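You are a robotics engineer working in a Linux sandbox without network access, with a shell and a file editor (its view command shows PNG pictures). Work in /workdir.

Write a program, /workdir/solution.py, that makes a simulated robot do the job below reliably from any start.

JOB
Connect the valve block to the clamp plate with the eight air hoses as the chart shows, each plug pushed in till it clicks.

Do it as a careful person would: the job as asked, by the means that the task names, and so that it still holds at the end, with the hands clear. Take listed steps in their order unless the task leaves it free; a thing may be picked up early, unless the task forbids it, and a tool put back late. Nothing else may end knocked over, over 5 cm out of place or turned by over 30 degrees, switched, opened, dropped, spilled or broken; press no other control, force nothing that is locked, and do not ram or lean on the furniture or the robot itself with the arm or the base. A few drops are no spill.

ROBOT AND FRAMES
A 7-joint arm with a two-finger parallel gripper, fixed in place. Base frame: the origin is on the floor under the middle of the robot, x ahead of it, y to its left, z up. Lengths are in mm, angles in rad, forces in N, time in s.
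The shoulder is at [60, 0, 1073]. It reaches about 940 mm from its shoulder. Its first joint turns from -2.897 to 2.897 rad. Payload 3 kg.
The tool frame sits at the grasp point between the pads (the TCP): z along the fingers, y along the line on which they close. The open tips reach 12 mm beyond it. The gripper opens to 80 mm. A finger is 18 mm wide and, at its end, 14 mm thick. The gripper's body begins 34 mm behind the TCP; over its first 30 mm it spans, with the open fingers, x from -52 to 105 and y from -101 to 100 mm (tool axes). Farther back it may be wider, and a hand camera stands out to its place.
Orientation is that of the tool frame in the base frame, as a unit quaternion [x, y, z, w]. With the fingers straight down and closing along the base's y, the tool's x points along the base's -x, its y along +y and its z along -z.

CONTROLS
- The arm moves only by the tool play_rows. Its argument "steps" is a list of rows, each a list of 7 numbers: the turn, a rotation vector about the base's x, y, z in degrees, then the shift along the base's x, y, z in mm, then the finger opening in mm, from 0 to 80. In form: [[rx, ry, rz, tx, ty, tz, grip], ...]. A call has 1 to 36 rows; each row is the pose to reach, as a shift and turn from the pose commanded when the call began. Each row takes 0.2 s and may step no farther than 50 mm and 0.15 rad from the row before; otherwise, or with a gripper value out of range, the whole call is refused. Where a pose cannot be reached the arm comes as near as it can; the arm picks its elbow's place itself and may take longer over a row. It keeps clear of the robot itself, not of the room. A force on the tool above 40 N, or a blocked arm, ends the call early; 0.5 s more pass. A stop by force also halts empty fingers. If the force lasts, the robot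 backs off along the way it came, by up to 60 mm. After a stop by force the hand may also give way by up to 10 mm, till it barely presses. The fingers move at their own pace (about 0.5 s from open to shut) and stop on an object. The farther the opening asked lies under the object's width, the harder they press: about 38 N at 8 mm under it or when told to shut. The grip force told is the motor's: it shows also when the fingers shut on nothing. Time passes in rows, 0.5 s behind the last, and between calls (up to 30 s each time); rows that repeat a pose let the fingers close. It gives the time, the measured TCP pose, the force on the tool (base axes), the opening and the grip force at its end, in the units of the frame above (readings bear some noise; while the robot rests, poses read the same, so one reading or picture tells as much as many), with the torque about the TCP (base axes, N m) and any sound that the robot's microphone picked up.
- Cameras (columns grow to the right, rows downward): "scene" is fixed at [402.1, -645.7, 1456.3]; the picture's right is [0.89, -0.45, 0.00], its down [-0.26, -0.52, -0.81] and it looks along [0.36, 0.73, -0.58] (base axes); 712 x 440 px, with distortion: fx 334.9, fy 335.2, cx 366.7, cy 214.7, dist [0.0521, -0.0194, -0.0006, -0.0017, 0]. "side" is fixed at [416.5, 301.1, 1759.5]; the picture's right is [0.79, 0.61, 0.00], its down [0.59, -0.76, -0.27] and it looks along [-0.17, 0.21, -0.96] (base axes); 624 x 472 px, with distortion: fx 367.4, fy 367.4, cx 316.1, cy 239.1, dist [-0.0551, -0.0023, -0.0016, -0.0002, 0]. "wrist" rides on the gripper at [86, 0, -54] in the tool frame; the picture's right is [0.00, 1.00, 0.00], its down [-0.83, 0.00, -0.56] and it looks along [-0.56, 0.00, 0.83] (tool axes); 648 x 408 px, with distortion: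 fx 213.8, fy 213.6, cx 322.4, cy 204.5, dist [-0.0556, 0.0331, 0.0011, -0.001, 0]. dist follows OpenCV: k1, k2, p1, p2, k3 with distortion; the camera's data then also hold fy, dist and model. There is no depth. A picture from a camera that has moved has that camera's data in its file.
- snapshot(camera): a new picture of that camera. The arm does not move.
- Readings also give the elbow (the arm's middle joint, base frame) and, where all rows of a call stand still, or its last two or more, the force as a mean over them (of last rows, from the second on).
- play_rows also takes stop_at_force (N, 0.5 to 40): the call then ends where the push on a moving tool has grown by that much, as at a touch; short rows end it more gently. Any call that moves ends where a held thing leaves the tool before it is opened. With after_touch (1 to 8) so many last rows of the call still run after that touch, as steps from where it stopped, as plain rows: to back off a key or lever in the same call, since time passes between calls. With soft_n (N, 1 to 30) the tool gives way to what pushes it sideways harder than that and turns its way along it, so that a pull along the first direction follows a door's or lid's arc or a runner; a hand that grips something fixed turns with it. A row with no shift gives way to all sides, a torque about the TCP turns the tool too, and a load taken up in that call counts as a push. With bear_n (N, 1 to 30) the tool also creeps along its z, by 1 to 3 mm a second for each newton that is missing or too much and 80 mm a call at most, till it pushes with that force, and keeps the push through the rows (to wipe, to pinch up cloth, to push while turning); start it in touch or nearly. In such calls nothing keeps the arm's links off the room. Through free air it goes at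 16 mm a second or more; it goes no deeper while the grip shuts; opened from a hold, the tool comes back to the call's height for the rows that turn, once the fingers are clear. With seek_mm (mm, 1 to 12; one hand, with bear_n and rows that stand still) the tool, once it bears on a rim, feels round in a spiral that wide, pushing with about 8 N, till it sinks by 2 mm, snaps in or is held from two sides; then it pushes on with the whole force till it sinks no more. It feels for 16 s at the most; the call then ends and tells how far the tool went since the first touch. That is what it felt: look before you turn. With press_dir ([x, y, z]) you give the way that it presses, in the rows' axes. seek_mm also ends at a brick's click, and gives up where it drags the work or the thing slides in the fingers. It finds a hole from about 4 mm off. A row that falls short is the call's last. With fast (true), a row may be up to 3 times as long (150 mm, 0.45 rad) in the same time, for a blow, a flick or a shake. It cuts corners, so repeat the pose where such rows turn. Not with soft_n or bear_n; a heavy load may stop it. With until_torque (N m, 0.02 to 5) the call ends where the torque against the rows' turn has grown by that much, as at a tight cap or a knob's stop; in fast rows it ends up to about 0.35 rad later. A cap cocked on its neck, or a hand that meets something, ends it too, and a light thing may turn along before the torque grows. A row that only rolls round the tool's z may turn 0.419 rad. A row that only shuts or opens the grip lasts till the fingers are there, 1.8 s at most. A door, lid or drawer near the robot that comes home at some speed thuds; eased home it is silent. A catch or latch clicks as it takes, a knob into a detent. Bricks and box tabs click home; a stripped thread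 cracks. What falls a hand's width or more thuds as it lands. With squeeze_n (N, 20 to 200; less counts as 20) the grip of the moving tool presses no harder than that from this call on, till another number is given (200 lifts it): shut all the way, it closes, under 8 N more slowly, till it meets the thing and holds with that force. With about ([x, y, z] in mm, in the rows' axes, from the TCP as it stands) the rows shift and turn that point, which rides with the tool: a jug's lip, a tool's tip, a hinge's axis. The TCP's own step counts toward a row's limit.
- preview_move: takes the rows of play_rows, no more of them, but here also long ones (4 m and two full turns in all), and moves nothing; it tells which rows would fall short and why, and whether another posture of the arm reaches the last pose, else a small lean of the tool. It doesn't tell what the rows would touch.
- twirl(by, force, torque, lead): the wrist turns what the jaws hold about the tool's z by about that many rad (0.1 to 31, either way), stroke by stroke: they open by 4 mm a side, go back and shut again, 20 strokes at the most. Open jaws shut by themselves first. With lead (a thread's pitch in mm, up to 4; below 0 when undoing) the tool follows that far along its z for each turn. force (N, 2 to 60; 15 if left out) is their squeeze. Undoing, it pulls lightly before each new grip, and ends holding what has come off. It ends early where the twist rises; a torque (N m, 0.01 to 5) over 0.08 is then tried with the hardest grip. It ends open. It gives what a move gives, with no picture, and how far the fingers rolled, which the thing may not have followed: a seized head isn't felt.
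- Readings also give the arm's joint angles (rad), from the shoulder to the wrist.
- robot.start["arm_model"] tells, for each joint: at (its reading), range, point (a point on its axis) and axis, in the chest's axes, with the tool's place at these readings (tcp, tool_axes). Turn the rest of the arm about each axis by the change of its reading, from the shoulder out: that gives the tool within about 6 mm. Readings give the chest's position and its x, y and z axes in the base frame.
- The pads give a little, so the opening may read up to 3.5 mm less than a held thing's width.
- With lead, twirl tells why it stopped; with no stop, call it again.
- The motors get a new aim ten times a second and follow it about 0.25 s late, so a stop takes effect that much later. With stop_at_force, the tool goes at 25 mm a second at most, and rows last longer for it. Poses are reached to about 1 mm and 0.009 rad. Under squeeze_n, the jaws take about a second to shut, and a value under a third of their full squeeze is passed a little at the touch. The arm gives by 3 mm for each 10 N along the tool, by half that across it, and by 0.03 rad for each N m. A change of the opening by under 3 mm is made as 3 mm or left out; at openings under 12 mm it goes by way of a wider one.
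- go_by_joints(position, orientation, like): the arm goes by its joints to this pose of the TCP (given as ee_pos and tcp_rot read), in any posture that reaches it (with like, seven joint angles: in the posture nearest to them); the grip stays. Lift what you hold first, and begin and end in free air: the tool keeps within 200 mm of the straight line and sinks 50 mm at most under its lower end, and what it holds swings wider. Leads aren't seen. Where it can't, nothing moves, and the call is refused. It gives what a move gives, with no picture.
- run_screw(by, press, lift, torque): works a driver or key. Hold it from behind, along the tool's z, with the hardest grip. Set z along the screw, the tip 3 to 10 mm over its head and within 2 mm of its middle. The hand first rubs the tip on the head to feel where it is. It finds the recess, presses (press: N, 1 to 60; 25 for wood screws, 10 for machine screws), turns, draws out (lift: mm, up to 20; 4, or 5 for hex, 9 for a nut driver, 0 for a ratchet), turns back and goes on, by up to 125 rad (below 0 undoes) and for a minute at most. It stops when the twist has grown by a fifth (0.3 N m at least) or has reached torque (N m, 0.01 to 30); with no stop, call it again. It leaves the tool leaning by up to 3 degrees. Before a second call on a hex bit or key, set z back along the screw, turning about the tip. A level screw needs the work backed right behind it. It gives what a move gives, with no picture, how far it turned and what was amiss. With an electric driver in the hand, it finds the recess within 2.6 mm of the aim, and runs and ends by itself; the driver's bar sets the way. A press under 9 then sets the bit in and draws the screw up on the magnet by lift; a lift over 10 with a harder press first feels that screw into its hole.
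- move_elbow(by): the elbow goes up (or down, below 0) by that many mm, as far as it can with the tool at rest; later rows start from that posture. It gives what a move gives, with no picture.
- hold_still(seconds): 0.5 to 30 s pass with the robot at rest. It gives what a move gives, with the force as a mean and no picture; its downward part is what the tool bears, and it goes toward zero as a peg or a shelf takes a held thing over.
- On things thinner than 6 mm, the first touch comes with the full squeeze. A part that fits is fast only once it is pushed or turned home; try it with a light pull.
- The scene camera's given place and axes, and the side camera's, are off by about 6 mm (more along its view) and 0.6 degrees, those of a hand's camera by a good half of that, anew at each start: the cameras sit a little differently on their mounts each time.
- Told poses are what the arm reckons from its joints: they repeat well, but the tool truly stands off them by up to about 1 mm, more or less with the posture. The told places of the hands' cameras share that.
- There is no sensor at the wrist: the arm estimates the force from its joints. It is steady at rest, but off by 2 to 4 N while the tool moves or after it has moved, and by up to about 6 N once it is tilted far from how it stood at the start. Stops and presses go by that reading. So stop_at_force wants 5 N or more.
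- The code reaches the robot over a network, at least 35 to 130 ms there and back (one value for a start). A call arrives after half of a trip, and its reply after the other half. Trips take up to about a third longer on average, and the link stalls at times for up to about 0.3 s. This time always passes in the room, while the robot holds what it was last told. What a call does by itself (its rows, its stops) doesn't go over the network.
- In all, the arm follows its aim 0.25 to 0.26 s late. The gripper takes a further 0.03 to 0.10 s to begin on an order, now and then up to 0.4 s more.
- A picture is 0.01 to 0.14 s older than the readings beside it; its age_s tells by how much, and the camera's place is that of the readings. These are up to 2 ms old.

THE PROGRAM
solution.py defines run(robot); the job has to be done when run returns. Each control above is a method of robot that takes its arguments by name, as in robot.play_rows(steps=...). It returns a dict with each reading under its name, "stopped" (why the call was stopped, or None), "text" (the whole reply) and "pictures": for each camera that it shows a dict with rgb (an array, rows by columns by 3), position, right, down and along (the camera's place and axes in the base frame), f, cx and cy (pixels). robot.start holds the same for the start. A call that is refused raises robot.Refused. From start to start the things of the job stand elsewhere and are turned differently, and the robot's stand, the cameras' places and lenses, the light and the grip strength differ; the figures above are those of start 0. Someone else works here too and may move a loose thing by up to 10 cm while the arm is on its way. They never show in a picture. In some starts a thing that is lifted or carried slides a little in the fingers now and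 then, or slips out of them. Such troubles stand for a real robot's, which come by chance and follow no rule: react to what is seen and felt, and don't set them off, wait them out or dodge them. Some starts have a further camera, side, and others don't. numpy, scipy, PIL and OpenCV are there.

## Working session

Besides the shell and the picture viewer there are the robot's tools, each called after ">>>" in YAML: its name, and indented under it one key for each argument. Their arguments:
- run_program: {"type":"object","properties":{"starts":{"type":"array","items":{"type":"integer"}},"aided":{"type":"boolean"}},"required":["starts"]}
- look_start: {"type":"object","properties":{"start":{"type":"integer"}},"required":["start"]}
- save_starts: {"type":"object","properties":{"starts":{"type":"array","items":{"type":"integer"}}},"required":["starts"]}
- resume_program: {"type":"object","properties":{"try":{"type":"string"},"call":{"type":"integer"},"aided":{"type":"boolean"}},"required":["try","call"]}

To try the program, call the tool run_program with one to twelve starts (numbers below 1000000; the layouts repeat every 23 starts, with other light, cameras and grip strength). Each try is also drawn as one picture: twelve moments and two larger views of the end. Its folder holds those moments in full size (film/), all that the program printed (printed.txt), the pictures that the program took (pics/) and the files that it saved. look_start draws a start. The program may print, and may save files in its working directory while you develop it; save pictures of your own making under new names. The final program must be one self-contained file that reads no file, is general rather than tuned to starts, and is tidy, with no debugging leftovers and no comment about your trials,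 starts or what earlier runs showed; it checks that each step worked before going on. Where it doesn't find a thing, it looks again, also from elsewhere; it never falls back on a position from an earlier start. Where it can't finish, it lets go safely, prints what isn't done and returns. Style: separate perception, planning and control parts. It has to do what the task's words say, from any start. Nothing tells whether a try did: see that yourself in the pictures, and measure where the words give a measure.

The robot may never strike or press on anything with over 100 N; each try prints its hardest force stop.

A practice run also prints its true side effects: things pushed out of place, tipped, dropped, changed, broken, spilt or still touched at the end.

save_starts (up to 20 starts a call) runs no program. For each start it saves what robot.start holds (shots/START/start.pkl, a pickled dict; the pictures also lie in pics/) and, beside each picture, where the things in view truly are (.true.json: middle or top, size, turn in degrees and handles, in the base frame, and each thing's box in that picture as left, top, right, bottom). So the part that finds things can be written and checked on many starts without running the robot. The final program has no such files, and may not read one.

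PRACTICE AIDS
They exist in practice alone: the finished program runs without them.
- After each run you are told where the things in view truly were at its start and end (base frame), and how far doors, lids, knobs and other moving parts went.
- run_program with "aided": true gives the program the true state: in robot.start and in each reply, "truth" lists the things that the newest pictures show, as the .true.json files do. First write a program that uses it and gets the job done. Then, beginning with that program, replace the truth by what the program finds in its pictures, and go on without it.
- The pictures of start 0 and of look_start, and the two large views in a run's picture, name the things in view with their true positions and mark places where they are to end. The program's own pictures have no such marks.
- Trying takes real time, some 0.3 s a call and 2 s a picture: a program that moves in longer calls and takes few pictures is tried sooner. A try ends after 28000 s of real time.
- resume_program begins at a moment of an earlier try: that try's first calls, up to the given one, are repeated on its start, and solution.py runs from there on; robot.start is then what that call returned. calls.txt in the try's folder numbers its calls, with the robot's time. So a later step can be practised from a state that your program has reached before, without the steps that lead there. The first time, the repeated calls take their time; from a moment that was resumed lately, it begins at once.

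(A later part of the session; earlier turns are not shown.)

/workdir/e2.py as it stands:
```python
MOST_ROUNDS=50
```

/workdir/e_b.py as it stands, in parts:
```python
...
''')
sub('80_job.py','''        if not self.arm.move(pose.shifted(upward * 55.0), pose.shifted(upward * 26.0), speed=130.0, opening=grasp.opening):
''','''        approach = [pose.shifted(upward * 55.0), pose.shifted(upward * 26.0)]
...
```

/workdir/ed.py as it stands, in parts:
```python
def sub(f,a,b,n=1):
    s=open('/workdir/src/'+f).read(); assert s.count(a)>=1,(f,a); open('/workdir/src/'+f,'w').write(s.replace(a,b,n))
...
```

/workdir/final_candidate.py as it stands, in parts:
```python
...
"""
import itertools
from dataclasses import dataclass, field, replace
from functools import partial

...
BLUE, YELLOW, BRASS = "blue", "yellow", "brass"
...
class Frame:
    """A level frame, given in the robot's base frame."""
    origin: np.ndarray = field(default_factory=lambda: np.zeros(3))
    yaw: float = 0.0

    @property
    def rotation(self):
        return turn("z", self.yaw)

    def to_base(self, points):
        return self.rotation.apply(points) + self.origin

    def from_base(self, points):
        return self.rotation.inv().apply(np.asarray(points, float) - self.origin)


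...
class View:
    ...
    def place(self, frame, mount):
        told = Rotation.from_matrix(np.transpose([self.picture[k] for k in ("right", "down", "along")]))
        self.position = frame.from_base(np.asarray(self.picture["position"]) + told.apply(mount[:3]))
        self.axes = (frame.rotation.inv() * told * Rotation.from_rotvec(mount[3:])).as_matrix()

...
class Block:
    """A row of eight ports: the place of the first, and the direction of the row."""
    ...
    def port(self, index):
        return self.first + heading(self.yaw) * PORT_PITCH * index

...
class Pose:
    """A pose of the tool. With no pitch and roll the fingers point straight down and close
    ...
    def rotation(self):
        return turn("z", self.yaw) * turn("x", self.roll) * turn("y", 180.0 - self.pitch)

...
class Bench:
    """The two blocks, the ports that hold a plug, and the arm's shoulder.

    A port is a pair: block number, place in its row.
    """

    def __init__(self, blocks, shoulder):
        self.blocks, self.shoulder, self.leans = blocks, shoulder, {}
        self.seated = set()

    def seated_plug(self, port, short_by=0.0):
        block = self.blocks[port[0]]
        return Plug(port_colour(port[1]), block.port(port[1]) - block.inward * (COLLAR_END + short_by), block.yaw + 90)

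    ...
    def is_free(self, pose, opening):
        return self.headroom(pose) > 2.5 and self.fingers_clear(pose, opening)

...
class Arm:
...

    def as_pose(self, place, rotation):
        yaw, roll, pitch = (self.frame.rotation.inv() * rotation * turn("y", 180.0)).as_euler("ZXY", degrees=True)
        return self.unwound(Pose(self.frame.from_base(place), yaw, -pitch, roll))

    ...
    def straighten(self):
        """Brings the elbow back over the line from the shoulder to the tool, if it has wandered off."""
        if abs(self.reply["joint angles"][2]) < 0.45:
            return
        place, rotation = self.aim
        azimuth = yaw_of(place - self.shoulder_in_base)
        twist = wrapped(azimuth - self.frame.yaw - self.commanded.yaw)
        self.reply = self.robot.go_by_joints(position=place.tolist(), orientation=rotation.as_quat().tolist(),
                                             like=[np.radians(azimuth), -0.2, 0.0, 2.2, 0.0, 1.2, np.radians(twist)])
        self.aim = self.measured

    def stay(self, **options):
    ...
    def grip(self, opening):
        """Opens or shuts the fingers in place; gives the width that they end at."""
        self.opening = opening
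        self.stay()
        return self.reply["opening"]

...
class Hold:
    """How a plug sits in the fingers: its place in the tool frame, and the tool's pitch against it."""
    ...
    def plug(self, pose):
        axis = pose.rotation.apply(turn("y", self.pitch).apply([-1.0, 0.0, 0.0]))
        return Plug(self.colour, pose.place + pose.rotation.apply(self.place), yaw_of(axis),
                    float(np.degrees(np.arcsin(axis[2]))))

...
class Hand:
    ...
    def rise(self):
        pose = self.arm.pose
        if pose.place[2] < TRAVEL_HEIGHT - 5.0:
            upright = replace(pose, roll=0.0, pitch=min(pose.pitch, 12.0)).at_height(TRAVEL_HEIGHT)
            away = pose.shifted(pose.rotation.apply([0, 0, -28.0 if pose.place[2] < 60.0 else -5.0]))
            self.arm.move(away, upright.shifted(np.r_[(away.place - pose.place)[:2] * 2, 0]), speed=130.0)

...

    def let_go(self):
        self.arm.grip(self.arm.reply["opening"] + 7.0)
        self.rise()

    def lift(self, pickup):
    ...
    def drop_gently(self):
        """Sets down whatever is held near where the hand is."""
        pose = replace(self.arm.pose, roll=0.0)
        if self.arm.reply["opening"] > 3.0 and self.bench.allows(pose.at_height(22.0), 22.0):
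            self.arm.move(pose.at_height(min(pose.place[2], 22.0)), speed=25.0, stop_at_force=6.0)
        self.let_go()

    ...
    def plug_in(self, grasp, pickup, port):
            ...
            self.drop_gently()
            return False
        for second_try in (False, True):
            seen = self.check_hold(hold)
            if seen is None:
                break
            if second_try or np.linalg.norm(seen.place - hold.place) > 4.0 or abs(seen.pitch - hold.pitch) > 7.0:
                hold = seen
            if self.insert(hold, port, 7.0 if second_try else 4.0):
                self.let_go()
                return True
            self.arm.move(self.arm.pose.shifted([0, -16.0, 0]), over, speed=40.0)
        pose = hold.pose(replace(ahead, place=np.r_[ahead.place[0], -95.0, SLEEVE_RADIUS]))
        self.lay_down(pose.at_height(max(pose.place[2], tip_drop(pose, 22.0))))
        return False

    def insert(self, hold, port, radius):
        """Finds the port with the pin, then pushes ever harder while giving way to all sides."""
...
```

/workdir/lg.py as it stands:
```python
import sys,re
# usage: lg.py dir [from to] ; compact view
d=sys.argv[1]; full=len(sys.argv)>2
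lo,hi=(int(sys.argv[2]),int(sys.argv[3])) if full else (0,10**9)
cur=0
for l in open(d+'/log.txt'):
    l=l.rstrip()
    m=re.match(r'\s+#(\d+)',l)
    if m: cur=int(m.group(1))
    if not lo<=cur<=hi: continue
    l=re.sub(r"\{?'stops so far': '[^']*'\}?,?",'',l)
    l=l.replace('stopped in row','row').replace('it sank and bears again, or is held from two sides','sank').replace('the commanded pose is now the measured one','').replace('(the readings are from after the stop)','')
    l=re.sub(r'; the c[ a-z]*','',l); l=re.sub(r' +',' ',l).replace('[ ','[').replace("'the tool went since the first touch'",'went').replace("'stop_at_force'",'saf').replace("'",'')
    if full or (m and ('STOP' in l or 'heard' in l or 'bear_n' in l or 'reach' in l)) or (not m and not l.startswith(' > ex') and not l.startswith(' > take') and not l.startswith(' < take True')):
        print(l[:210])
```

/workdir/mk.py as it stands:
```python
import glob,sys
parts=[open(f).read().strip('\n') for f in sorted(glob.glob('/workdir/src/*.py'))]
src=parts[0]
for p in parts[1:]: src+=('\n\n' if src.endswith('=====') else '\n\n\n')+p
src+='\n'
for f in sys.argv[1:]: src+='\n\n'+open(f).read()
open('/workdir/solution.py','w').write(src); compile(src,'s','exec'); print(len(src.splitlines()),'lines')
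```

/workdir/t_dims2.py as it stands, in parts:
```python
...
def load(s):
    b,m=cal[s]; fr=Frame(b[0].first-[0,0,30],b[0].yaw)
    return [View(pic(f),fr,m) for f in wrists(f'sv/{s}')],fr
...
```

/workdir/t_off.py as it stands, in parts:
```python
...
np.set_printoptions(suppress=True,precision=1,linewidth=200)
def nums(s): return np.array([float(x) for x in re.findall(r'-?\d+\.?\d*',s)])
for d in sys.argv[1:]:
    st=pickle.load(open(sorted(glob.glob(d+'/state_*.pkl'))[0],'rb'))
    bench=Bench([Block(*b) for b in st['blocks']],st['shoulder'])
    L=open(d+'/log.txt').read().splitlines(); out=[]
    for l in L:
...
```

```bash
cd /workdir && python3 lg.py runs/023_start115 60 100 | cut -c1-150 | sed 's/STOP row.*/STOP/' ; python3 lg.py runs/023_start109 412 436 | cut -c1-170| sed 's/STOP row.*/STOP/'
```

```text
 #60 132s n5 ([455.8 -78.7 21.3] y18.4 p-0.3 r2.6) F [1. -1. 0.] o 17.7 0.1 {saf: 8.0}
 #61 134s n8 ([456.2 -78.8 20.6] y18.4 p-0.3 r2.6) F [0. 0. -0.] o 17.7 0.1 {saf: 12.0}
 #62 135s n3 ([457.4 -79. 12.5] y18.4 p-0.3 r2.6) F [0. 0. -0.] o 17.7 0.1 {saf: 10.0}
 #63 136s n2 ([457.3 -79. 12.4] y18.4 p-0.3 r2.6) F [0. -0. -0.] o 13.8 42.6
 < take True
 #64 140s n17 ([422.7 -62.6 69.7] y89.8 p-0.5 r-0.2) F [1. 1. -0.] o 13.8 42.9
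 #65 pic 20
 < check_hold Hold [-0.6 -0. 4.9] p-1.1 [Hold [-4. 0. 4.9] p-0.3]
 > insert [Hold [-4. 0. 4.9] p-0.3, [1, 3], 4.0]
 #66 142s n3 ([421.9 -44.7 51.2] y90.1 p-0.2 r-0.4) F [0. -0. -0.] o 13.8 43.0
 #67 144s n5 ([421.9 -38.1 33.5] y90.1 p-0.2 r-0.4) F [0. -1. -0.] o 13.8 43.1 {saf: 12.0}
 #68 145s n5 ([422.2 -28.4 33.1] y90.1 p-0.5 r-0.5) F [-0. -4. -1.] o 13.8 43.1 {saf: 7.0}
 #69 147s n3 ([422.7 -28.8 32.4] y90.1 p-0.2 r-0.3) F [-1. -9. 1.] o 13.8 42.9
 #70 148s n3 ([422.7 -28.7 32.4] y90.1 p-0.2 r-0.3) F [-1. -13. 2.] o 13.8 43.2
 #71 149s n3 ([422.8 -28.6 32.5] y90.1 p-0.5 r-0.2) F [-3. -21. 2.] o 13.8 43.0
 #72 150s n2 ([422.8 -28.6 32.5] y90.0 p-0.6 r-0.3) F [-2. -24. 3.] o 13.8 43.4
 #73 151s n2 ([422.8 -28.6 30.9] y89.6 p2.4 r-0.2) F [-1. -23. 1.] o 13.8 42.7
 #74 153s n4 ([422.6 -27.7 33.7] y89.7 p-3.2 r-0.2) F [1. -20. -2.] o 13.8 43.1
 #75 154s n3 ([423.8 -26.9 32.3] y92.3 p-0.8 r-0.5) F [-0. -26. 0.] o 13.8 42.6
 #76 155s n3 ([421.6 -26.8 32.1] y87.5 p-0.7 r-0.3) F [2. -23. -1.] o 13.8 43.0
 #77 157s n4 ([422.5 -26.5 29.5] y89.4 p4.8 r-0.2) F [-0. -25. 2.] o 13.8 43.3
 #78 158s n4 ([422.5 -25.9 32. ] y89.5 p-0.8 r-0.2) F [1. -23. -1.] o 13.8 42.8
 #79 160s n3 ([422.7 -23.4 34.4] y89.7 p-6.1 r-0.1) F [-1. -24. -0.] o 13.8 43.3
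 #80 161s n4 ([422.9 -21.8 32.7] y89.8 p-0.7 r-0.2) F [0. -23. 1.] o 13.8 43.0
 #81 162s n3 ([424.5 -22.1 31.5] y89.7 p-0.7 r-0.4) F [0. 0. 0.] o 13.8 42.9
 < insert False
 #82 165s n10 ([422.7 -62.9 70.5] y89.8 p-0.5 r-0.5) F [1. 0. -1.] o 13.8 43.1
 #83 pic 21
 < check_hold Hold [3.2 -0. 5.2] p5.5 [Hold [-4. 0. 4.9] p-0.3]
 > insert [Hold [3.2 -0. 5.2] p5.5, [1, 3], 7.0]
 #84 166s n3 ([422.3 -38.8 51.9] y89.7 p5.4 r-0.2) F [-0. 0. -1.] o 13.8 42.7
 #85 168s n5 ([422.2 -31.5 33.5] y89.7 p5.3 r-0.3) F [-1. -0. -1.] o 13.8 43.1 {saf: 12.0}
 #86 170s n6 ([421.7 -22.8 36.2] y90.2 p5.6 r0.1) F [-1. -5. -1.] o 13.8 43.2 {saf: 7.0}
 #87 171s n2 ([421.7 -22.4 34.5] y90.0 p5.9 r0.2) F [-2. -10. -1.] o 13.8 43.8
 #88 172s n3 ([421.8 -22.4 34.5] y90.0 p5.8 r0.2) F [-3. -15. 0.] o 13.8 43.0
 #89 174s n3 ([421. -19.4 32.7] y90.0 p5.7 r0.2) F [-1. -10. -1.] o 13.8 43.4
 #90 175s n3 ([421.1 -19. 32.8] y90.1 p5.5 r0.3) F [-3. -16. -2.] o 13.8 43.1
 #91 176s n3 ([421. -18.9 32.2] y89.7 p7.9 r0.2) F [-3. -25. 2.] o 13.8 42.9
 #92 178s n3 ([421.1 -17.2 33.4] y89.9 p2.8 r0.2) F [-1. -20. -2.] o 13.8 43.4
 #93 179s n3 ([421.6 -16.9 33.1] y92.2 p5.0 r0.4) F [-2. -25. 1.] o 13.8 43.2
 #94 180s n3 ([420.5 -16.6 33.1] y87.7 p5.5 r-0.1) F [2. -20. -1.] o 13.8 42.8
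 #95 182s n4 ([420.9 -15. 33.1] y89.7 p10.8 r0.1) F [-2. -24. 4.] o 13.8 43.5
 #96 183s n4 ([421.1 -12.3 34.7] y90.1 p5.7 r0.2) F [1. -17. -1.] o 13.8 43.5
 #97 185s n4 ([421.2 -9.1 36.1] y90.0 p0.2 r0.1) F [-2. -18. -3.] o 13.8 42.4
 #98 186s n2 ([421.2 -9. 36.1] y90.0 p0.4 r0.1) F [1. -1. -3.] o 13.8 42.5
 < insert False
 #99 188s n10 ([422.2 -62.2 72.2] y90.4 p-0.2 r0.1) F [-0. -1. -1.] o 13.8 42.3
 #100 190s n4 ([421.5 -92.3 36.3] y90.1 p5.6 r0.2) F [0. 0. -0.] o 13.8 43.0
 #412 pic 86
 < examine [<y [530. -182.8 7.5] y338 p0.0 m0.92>, _]
 gaps [37.5 37.5] [37.5 37.5] crossed False
 > plug_in [Grasp([530. -182.8 13. ] y338.2 p0.0 r0.0) o24.0 s0 c0.0 , <y [530. -182.8 7.5] y338 p0.0 m0.92> db0.0 rest [512.8 -175.9 7.5], [1, 1]]
 > take [Grasp([530. -182.8 13. ] y338.2 p0.0 r0.0) o24.0 s0 c0.0 , <y [530. -182.8 7.5] y338 p0.0 m0.92>]
 #413 792s n4 ([529.7 -182.8 38.4] y-22.0 p-0.1 r-0.0) F [-0. -2. -1.] o 24.0 0.1
 #414 794s n7 ([530.1 -182.1 13.4] y-22.0 p-0.1 r-0.0) F [-2. -1. 2.] o 24.2 0.6 {saf: 10.0}
 #415 795s n2 ([530.2 -182.3 13.3] y-22.0 p-0.0 r0.0) F [-1. -2. 2.] o 13.8 29.5
 < take True
 #416 800s n21 ([354.4 -58.8 71.5] y89.5 p0.0 r-0.2) F [1. -1. -3.] o 13.6 29.7
 #417 pic 87
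 < check_hold Hold [1.8 0. 6.5] p-2.3 [Hold [0. -0. 5.8] p0.0]
 > insert [Hold [0. -0. 5.8] p0.0, [1, 1], 4.0]
 #418 802s n3 ([354. -40.2 54. ] y89.5 p-0.1 r-0.2) F [1. 0. -1.] o 13.6 30.3
 #419 803s n5 ([354.4 -34.1 35.9] y89.5 p-0.1 r-0.2) F [0. -4. 1.] o 13.6 29.5 {saf: 12.0}
 #420 804s n6 ([354.7 -34.1 35.6] y89.5 p-0.1 r-0.2) F [1. -2. 0.] o 13.6 29.4 {saf: 7.0} STOP
 #421 805s n2 ([353.9 -35.1 36.8] y90.0 p0.3 r0.2) F [2. -1. -1.] o 13.6 30.0
NOTE seek
 #422 816s n2 ([354.9 -30.2 37.4] y90.5 p-1.0 r0.7) F [-1. -4. -3.] o 13.6 29.8 {bear_n: 9.0, seek_mm: 4.0} STOP
 #423 816s n2 ([354.9 -30.2 37.4] y90.7 p-1.0 r0.7) F [-1. -4. -3.] o 13.6 30.3
 < insert False
 #424 819s n8 ([353.8 -57.4 71.6] y90.0 p-0.3 r0.0) F [-1. -1. -2.] o 13.6 30.4
 #425 pic 88
 < check_hold Hold [2.4 0. 6.3] p-3.8 [Hold [0. -0. 5.8] p0.0]
 > insert [Hold [2.4 0. 6.3] p-3.8, [1, 1], 7.0]
 #426 820s n3 ([354.5 -37.3 53.9] y90.1 p-4.0 r-0.2) F [-0. -0. -1.] o 13.6 30.0
 #427 822s n5 ([355.2 -32.8 36.5] y89.9 p-4.2 r-0.2) F [-2. -5. 2.] o 13.6 30.4 {saf: 12.0}
 #428 823s n6 ([355.4 -32.7 35.7] y89.9 p-4.4 r-0.0) F [-1. 2. 1.] o 13.6 29.7 {saf: 7.0} STOP
 #429 824s n2 ([352.9 -34.2 37.1] y89.9 p-3.3 r-0.1) F [-1. 2. -0.] o 13.6 30.0
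NOTE seek
 #430 830s n2 ([354.1 -27.4 39.4] y90.1 p-4.1 r0.5) F [-1. 1. -1.] o 13.6 30.0 {bear_n: 9.0, seek_mm: 7.0} STOP
 #431 831s n2 ([354.1 -27.4 39.4] y90.1 p-4.1 r0.5) F [-1. 1. -1.] o 13.6 30.0
 < insert False
 #432 834s n9 ([354. -58.5 71.5] y90.0 p-0.1 r0.1) F [1. 1. -1.] o 13.6 30.4
 #433 835s n4 ([353.6 -92.2 35.9] y90.1 p-3.5 r0.2) F [-1. -1. -1.] o 13.6 29.8
 #434 837s n6 ([353.9 -90.7 24.8] y90.1 p-3.6 r0.2) F [-2. -2. 3.] o 13.6 30.0 {saf: 6.0} STOP
 #435 838s n2 ([353.6 -91.9 24.7] y90.1 p-3.6 r0.1) F [-2. -1. 0.] o 20.4 0.1
 #436 839s n5 ([353.4 -89.9 94.9] y90.1 p-3.9 r-0.2) F [0. -0. 0.] o 20.6 0.1
 < plug_in False
```

```bash
cd /workdir && cat > t_hold.py <<'E'
import re,sys,glob,pickle,numpy as np
src=''.join(open(f).read() for f in sorted(glob.glob('/workdir/src/*.py'))); exec(src)
def nums(s): return np.array([float(x) for x in re.findall(r'-?\d+\.?\d*',s)])
rows=[]
for d in sys.argv[1:]:
    st=pickle.load(open(sorted(glob.glob(d+'/state_*.pkl'))[0],'rb'))
    bench=Bench([Block(*b) for b in st['blocks']],st['shoulder'])
    for l in open(d+'/log.txt').read().splitlines():
        if '< check_hold Hold' in l: c=nums(l)
        elif '> insert' in l:
            n=nums(l); hold=Hold(BLUE,n[:3],n[3]); port=(int(n[4]),int(n[5])); k=0; touch=None; rad=n[6]; sk=False
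        elif l.startswith('NOTE seek'): sk=True
        elif l.startswith('    #') and 'pic' not in l[:16]:
            n=nums(l[l.index('(['):l.index(') F')]); last=Pose(n[:3],*n[3:6])
            if 'stop_at_force\': 7' in l: touch=last
        elif '< insert' in l and touch is not None and rad==4:
            home=bench.seated_plug(port); g=(home.place-hold.plug(touch).place)@home.axis
            rows.append((c[0]-hold.place[0],g,sk,'True' in l,port[1]%2))
r=np.array(rows,float)
for col in (0,1):
  for lo,hi in ((-9,-2),(-2,-1),(-1,0),(0,1),(1,2),(2,3),(3,9)):
    m=(r[:,0]>=lo)&(r[:,0]<hi)&(r[:,4]==col)
    if m.any(): print(col,lo,hi,m.sum(),'gap at touch pct',np.percentile(r[m,1],[10,50,90]).round(1),'seek',r[m,2].mean().round(2),'ok',r[m,3].mean().round(2))
E
python3 t_hold.py runs/022_* runs/023_*
```

```text
0 -9 -2 27 gap at touch pct [ 7.5 10.  12.6] seek 1.0 ok 1.0
0 -2 -1 36 gap at touch pct [ 7.5 10.3 12.4] seek 0.97 ok 1.0
0 -1 0 52 gap at touch pct [ 6.9  8.5 11.1] seek 0.85 ok 1.0
0 0 1 47 gap at touch pct [ 6.7  8.2 10.7] seek 0.74 ok 0.98
0 1 2 6 gap at touch pct [6.6 7.2 8.3] seek 0.67 ok 1.0
0 2 3 4 gap at touch pct [6.1 6.9 7.6] seek 0.5 ok 1.0
0 3 9 4 gap at touch pct [6.8 7.7 8.2] seek 0.75 ok 1.0
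1 -9 -2 14 gap at touch pct [ 8.  11.5 13.3] seek 1.0 ok 0.86
1 -2 -1 40 gap at touch pct [ 7.2  9.8 12.4] seek 0.95 ok 1.0
1 -1 0 52 gap at touch pct [ 6.9  9.  11.3] seek 0.9 ok 1.0
1 0 1 54 gap at touch pct [ 6.9  9.4 11.4] seek 0.87 ok 0.98
1 1 2 12 gap at touch pct [ 5.7  8.1 11.9] seek 0.58 ok 0.92
1 2 3 3 gap at touch pct [5.9 6.  8.3] seek 0.33 ok 1.0
1 3 9 5 gap at touch pct [ 5.7  6.5 11.5] seek 0.4 ok 0.8
```

```bash
cd /workdir && python3 lg.py runs/023_start110 266 308 | cut -c1-170 | sed 's/STOP row.*/STOP/' | grep -v '#27[5-9]\|#28[0-7]'; python3 lg.py runs/022_start57 222 230 | cut -c1-170 | sed 's/STOP row.*/STOP/'; grep -c thud runs/02[23]_*/log.txt | grep -v ':0'
```

```text
 #266 593s n5 ([141.6 -112.2 22.8] y164.7 p-7.9 r0.2) F [-1. 1. 1.] o 17.0 0.0 {saf: 8.0}
 #267 595s n10 ([142. -112.7 22.4] y164.6 p-7.9 r0.3) F [1. 1. 1.] o 17.2 0.2 {saf: 12.0}
 #268 596s n2 ([141.9 -113.4 18.3] y164.7 p-7.8 r0.2) F [-0. 1. 6.] o 17.2 0.4 {saf: 10.0}
 #269 597s n1 ([141.9 -113.4 18.3] y164.7 p-7.8 r0.3) F [-1. 1. 7.] o 17.2 0.7 {saf: 10.0}
 #270 598s n2 ([141.7 -113.5 18.3] y164.7 p-7.9 r0.1) F [0. -0. 6.] o 13.6 34.6
 < take True
 #271 603s n17 ([170.6 -63.9 71.6] y89.7 p0.4 r0.2) F [1. 2. 0.] o 13.6 35.0
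 #272 pic 68
 < check_hold Hold [-8. 0. 7.] p-6.5 [Hold [-4.2 -0. 7.4] p0.2]
 > insert [Hold [-4.2 -0. 7.4] p0.2, [0, 5], 4.0]
 #273 604s n3 ([171.1 -46. 54.9] y89.7 p0.4 r0.2) F [1. 2. 1.] o 13.6 34.4
 #274 606s n5 ([171. -38.9 37.4] y89.7 p0.4 r0.2) F [1. 2. 0.] o 13.6 34.8 {saf: 12.0}
NOTE seek
 #288 640s n3 ([171. -23.4 30.6] y89.6 p-4.9 r-0.7) F [2. -24. -6.] o 14.2 34.9
 #289 641s n4 ([170.8 -21.5 28.2] y89.9 p0.5 r-1.0) F [-0. -23. -1.] o 14.2 35.3
 #290 642s n3 ([171. -21.7 28.2] y89.5 p0.5 r-1.8) F [-1. -7. 1.] o 14.2 34.9
 < insert False
 #291 645s n11 ([170.7 -60.3 72.3] y89.7 p0.5 r-1.1) F [-0. 1. 0.] o 14.2 35.1
 #292 pic 69
 < check_hold Hold [-1.5 0. 7. ] p-7.6 [Hold [-4.2 -0. 7.4] p0.2]
 > insert [Hold [-1.5 0. 7. ] p-7.6, [0, 5], 7.0]
 #293 647s n3 ([171.1 -41.6 55.3] y89.9 p-7.2 r0.2) F [0. 2. -1.] o 14.2 34.9
 #294 648s n5 ([171.2 -34.4 38.2] y90.0 p-7.2 r0.2) F [1. 3. 1.] o 14.2 35.4 {saf: 12.0}
 #295 650s n6 ([170.8 -24. 37.4] y90.0 p-7.2 r0.2) F [1. 2. 1.] o 14.2 34.5 {saf: 7.0}
 #296 652s n3 ([171.3 -22.1 37.8] y90.0 p-6.7 r0.4) F [0. 2. 1.] o 14.2 34.9
 #297 653s n3 ([171. -19.2 37.9] y90.0 p-6.7 r0.4) F [-1. -1. 3.] o 14.2 35.1
 #298 654s n3 ([170.8 -16.9 39. ] y90.0 p-6.6 r0.4) F [1. -4. 5.] o 14.2 35.0
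 #299 655s n3 ([171.2 -15.7 40. ] y90.0 p-6.8 r0.3) F [1. -9. 5.] o 14.2 34.8
 #300 656s n3 ([171.2 -15.4 39.3] y90.0 p-4.5 r0.4) F [1. -17. 6.] o 14.2 35.3
 #301 657s n2 ([171.1 -15.6 39.4] y90.1 p-4.6 r0.7) F [1. -1. 1.] o 14.2 35.0
 < insert False
 #302 660s n10 ([170.2 -62.9 72.4] y89.9 p0.1 r0.4) F [2. 0. 0.] o 14.2 34.8
 #303 661s n4 ([169.7 -95.7 37.2] y89.9 p-7.5 r0.4) F [1. 1. 1.] o 14.2 35.0
 #304 663s n6 ([170.1 -94.2 23.5] y89.9 p-7.9 r0.4) F [-1. 3. 5.] o 14.2 35.1 {saf: 6.0} STOP
 #305 665s n2 ([169.9 -94. 23.5] y90.1 p-8.1 r0.3) F [-0. 3. -1.] o 21.4 0.3
 #306 667s n5 ([170.3 -87.7 92.9] y90.1 p-7.5 r-0.2) F [1. 2. -0.] o 21.4 0.5
 < plug_in False
 #307 668s n6 ([279.7 -112.5 245.4] y89.9 p-15.3 r-0.0) F [0. 1. 1.] o 80.0 0.0 {heard: thud}
 #308 pic 70
SURVEY call 308 pic 70 wall 1008 seated [(0, 0), (0, 1), (1, 2), (1, 7)]
 Hose[<y [470.1 -73. 7.5] y18 p0.0 m0.81> <y [-32.1 -115.3 7.5] y178 p0.0 m0.93> port None doubt 0.62]
 Hose[<y [460.4 -96.6 7.5] y3 p0.0 m0.88> port (0, 1) doubt 0.62]
 Hose[<y [155.8 -91. 7.5] y142 p0.0 m0.93> port (1, 7) doubt 0.00]
TASK [<y [460.4 -96.6 7.5] y3 p0.0 m0.88>, [1, 3]]
 > examine [<y [460.4 -96.6 7.5] y3 p0.0 m0.88>, _]
 #222 431s n2 ([178.2 -26.5 31.1] y89.7 p-1.7 r-0.2) F [9. -8. -0.] o 14.1 39.7
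 < insert False
 #223 433s n9 ([165. -55.5 74. ] y90.2 p0.1 r0.1) F [1. -1. -0.] o 14.0 40.1
 #224 435s n4 ([170. -94.5 35.9] y90.3 p-2.0 r-0.0) F [1. -0. 1.] o 14.0 40.1
 #225 437s n6 ([169.9 -93.4 16.2] y90.3 p-2.2 r-0.1) F [-1. -0. 4.] o 14.1 40.7 {saf: 6.0}
 #226 438s n2 ([170. -94.1 14.5] y90.3 p-2.2 r-0.1) F [1. -0. 2.] o 21.1 0.1
 #227 440s n6 ([170.2 -92.6 94.8] y90.3 p-2.0 r-0.0) F [1. -1. 1.] o 21.1 0.1
 < plug_in False
 #228 441s n6 ([280.6 -113.8 246.2] y90.2 p-14.6 r0.1) F [2. 2. -0.] o 79.4 0.0 {heard: thud}
 #229 pic 50
SURVEY call 229 pic 50 wall 1064 seated [(0, 0), (0, 1), (1, 2), (1, 3), (1, 7)]
 Hose[<y [144. -70.5 7.5] y129 p0.0 m0.93> port (1, 7) doubt 0.00]
TASK [<y [144. -70.5 7.5] y129 p0.0 m0.93>, [0, 5]]
 > examine [<y [144. -70.5 7.5] y129 p0.0 m0.93>, _]
 #230 448s n7 ([116.6 -36.9 96.2] y128.8 p-14.7 r0.2) F [-0. -1. -0.] o 50.4 0.1
runs/022_start57/log.txt:1
runs/023_start110/log.txt:1
```

```bash
cd /workdir && cat > e_c.py <<'E'
from ed import *
sub('80_job.py','''    def let_go(self):
        self.arm.grip(self.arm.reply["opening"] + 7.0)
        self.rise()
''','''    def let_go(self, wide=True):
        """Opens and rises. Opened wide, the fingers can't take along a plug that its hose turns askew."""
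        width = self.arm.reply["opening"]
        wide = wide and self.bench.is_free(self.arm.pose, width + 17.0)
        self.arm.grip(min(width + (17.0 if wide else 7.0), 80.0))
        self.rise()
''')
sub('80_job.py','''            if self.insert(hold, port, 7.0 if second_try else 4.0):
                self.let_go()
''','''            else:
                hold = replace(hold, place=(hold.place + seen.place) / 2)
            if self.insert(hold, port, 7.0 if second_try else 4.0):
                self.let_go(wide=False)
''')
sub('80_job.py','''        if self.arm.reply["opening"] > 3.0 and self.bench.allows''','''        if self.arm.is_holding and self.bench.allows''')
sub('60_arm.py','''    def as_pose(self''','''    @property
    def is_holding(self):
        return self.opening == 0.0 and self.reply["opening"] > 3.0

    def as_pose(self''')
sub('60_arm.py','''        self.reply = self.robot.go_by_joints(position=place.tolist(), orientation=rotation.as_quat().tolist(),
                                             like=[np.radians(azimuth), -0.2, 0.0, 2.2, 0.0, 1.2, np.radians(twist)])
        self.aim = self.measured
''','''        posture = [np.radians(azimuth), -0.2, 0.0, 2.2, 0.0, 1.2, np.radians(twist)]
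        with suppress(self.robot.Refused):
            self.reply = self.robot.go_by_joints(position=place.tolist(), orientation=rotation.as_quat().tolist(),
                                                 like=posture)
            self.aim = self.measured
''')
sub('00_head.py','import itertools\n','import itertools\nfrom contextlib import suppress\n')
E
python3 e_c.py && python3 mk.py && awk 'length>120' solution.py | wc -l && cp solution.py final_candidate.py && python3 mk.py exp_log.py e2.py
```

```text
1817 lines
0
1925 lines
```

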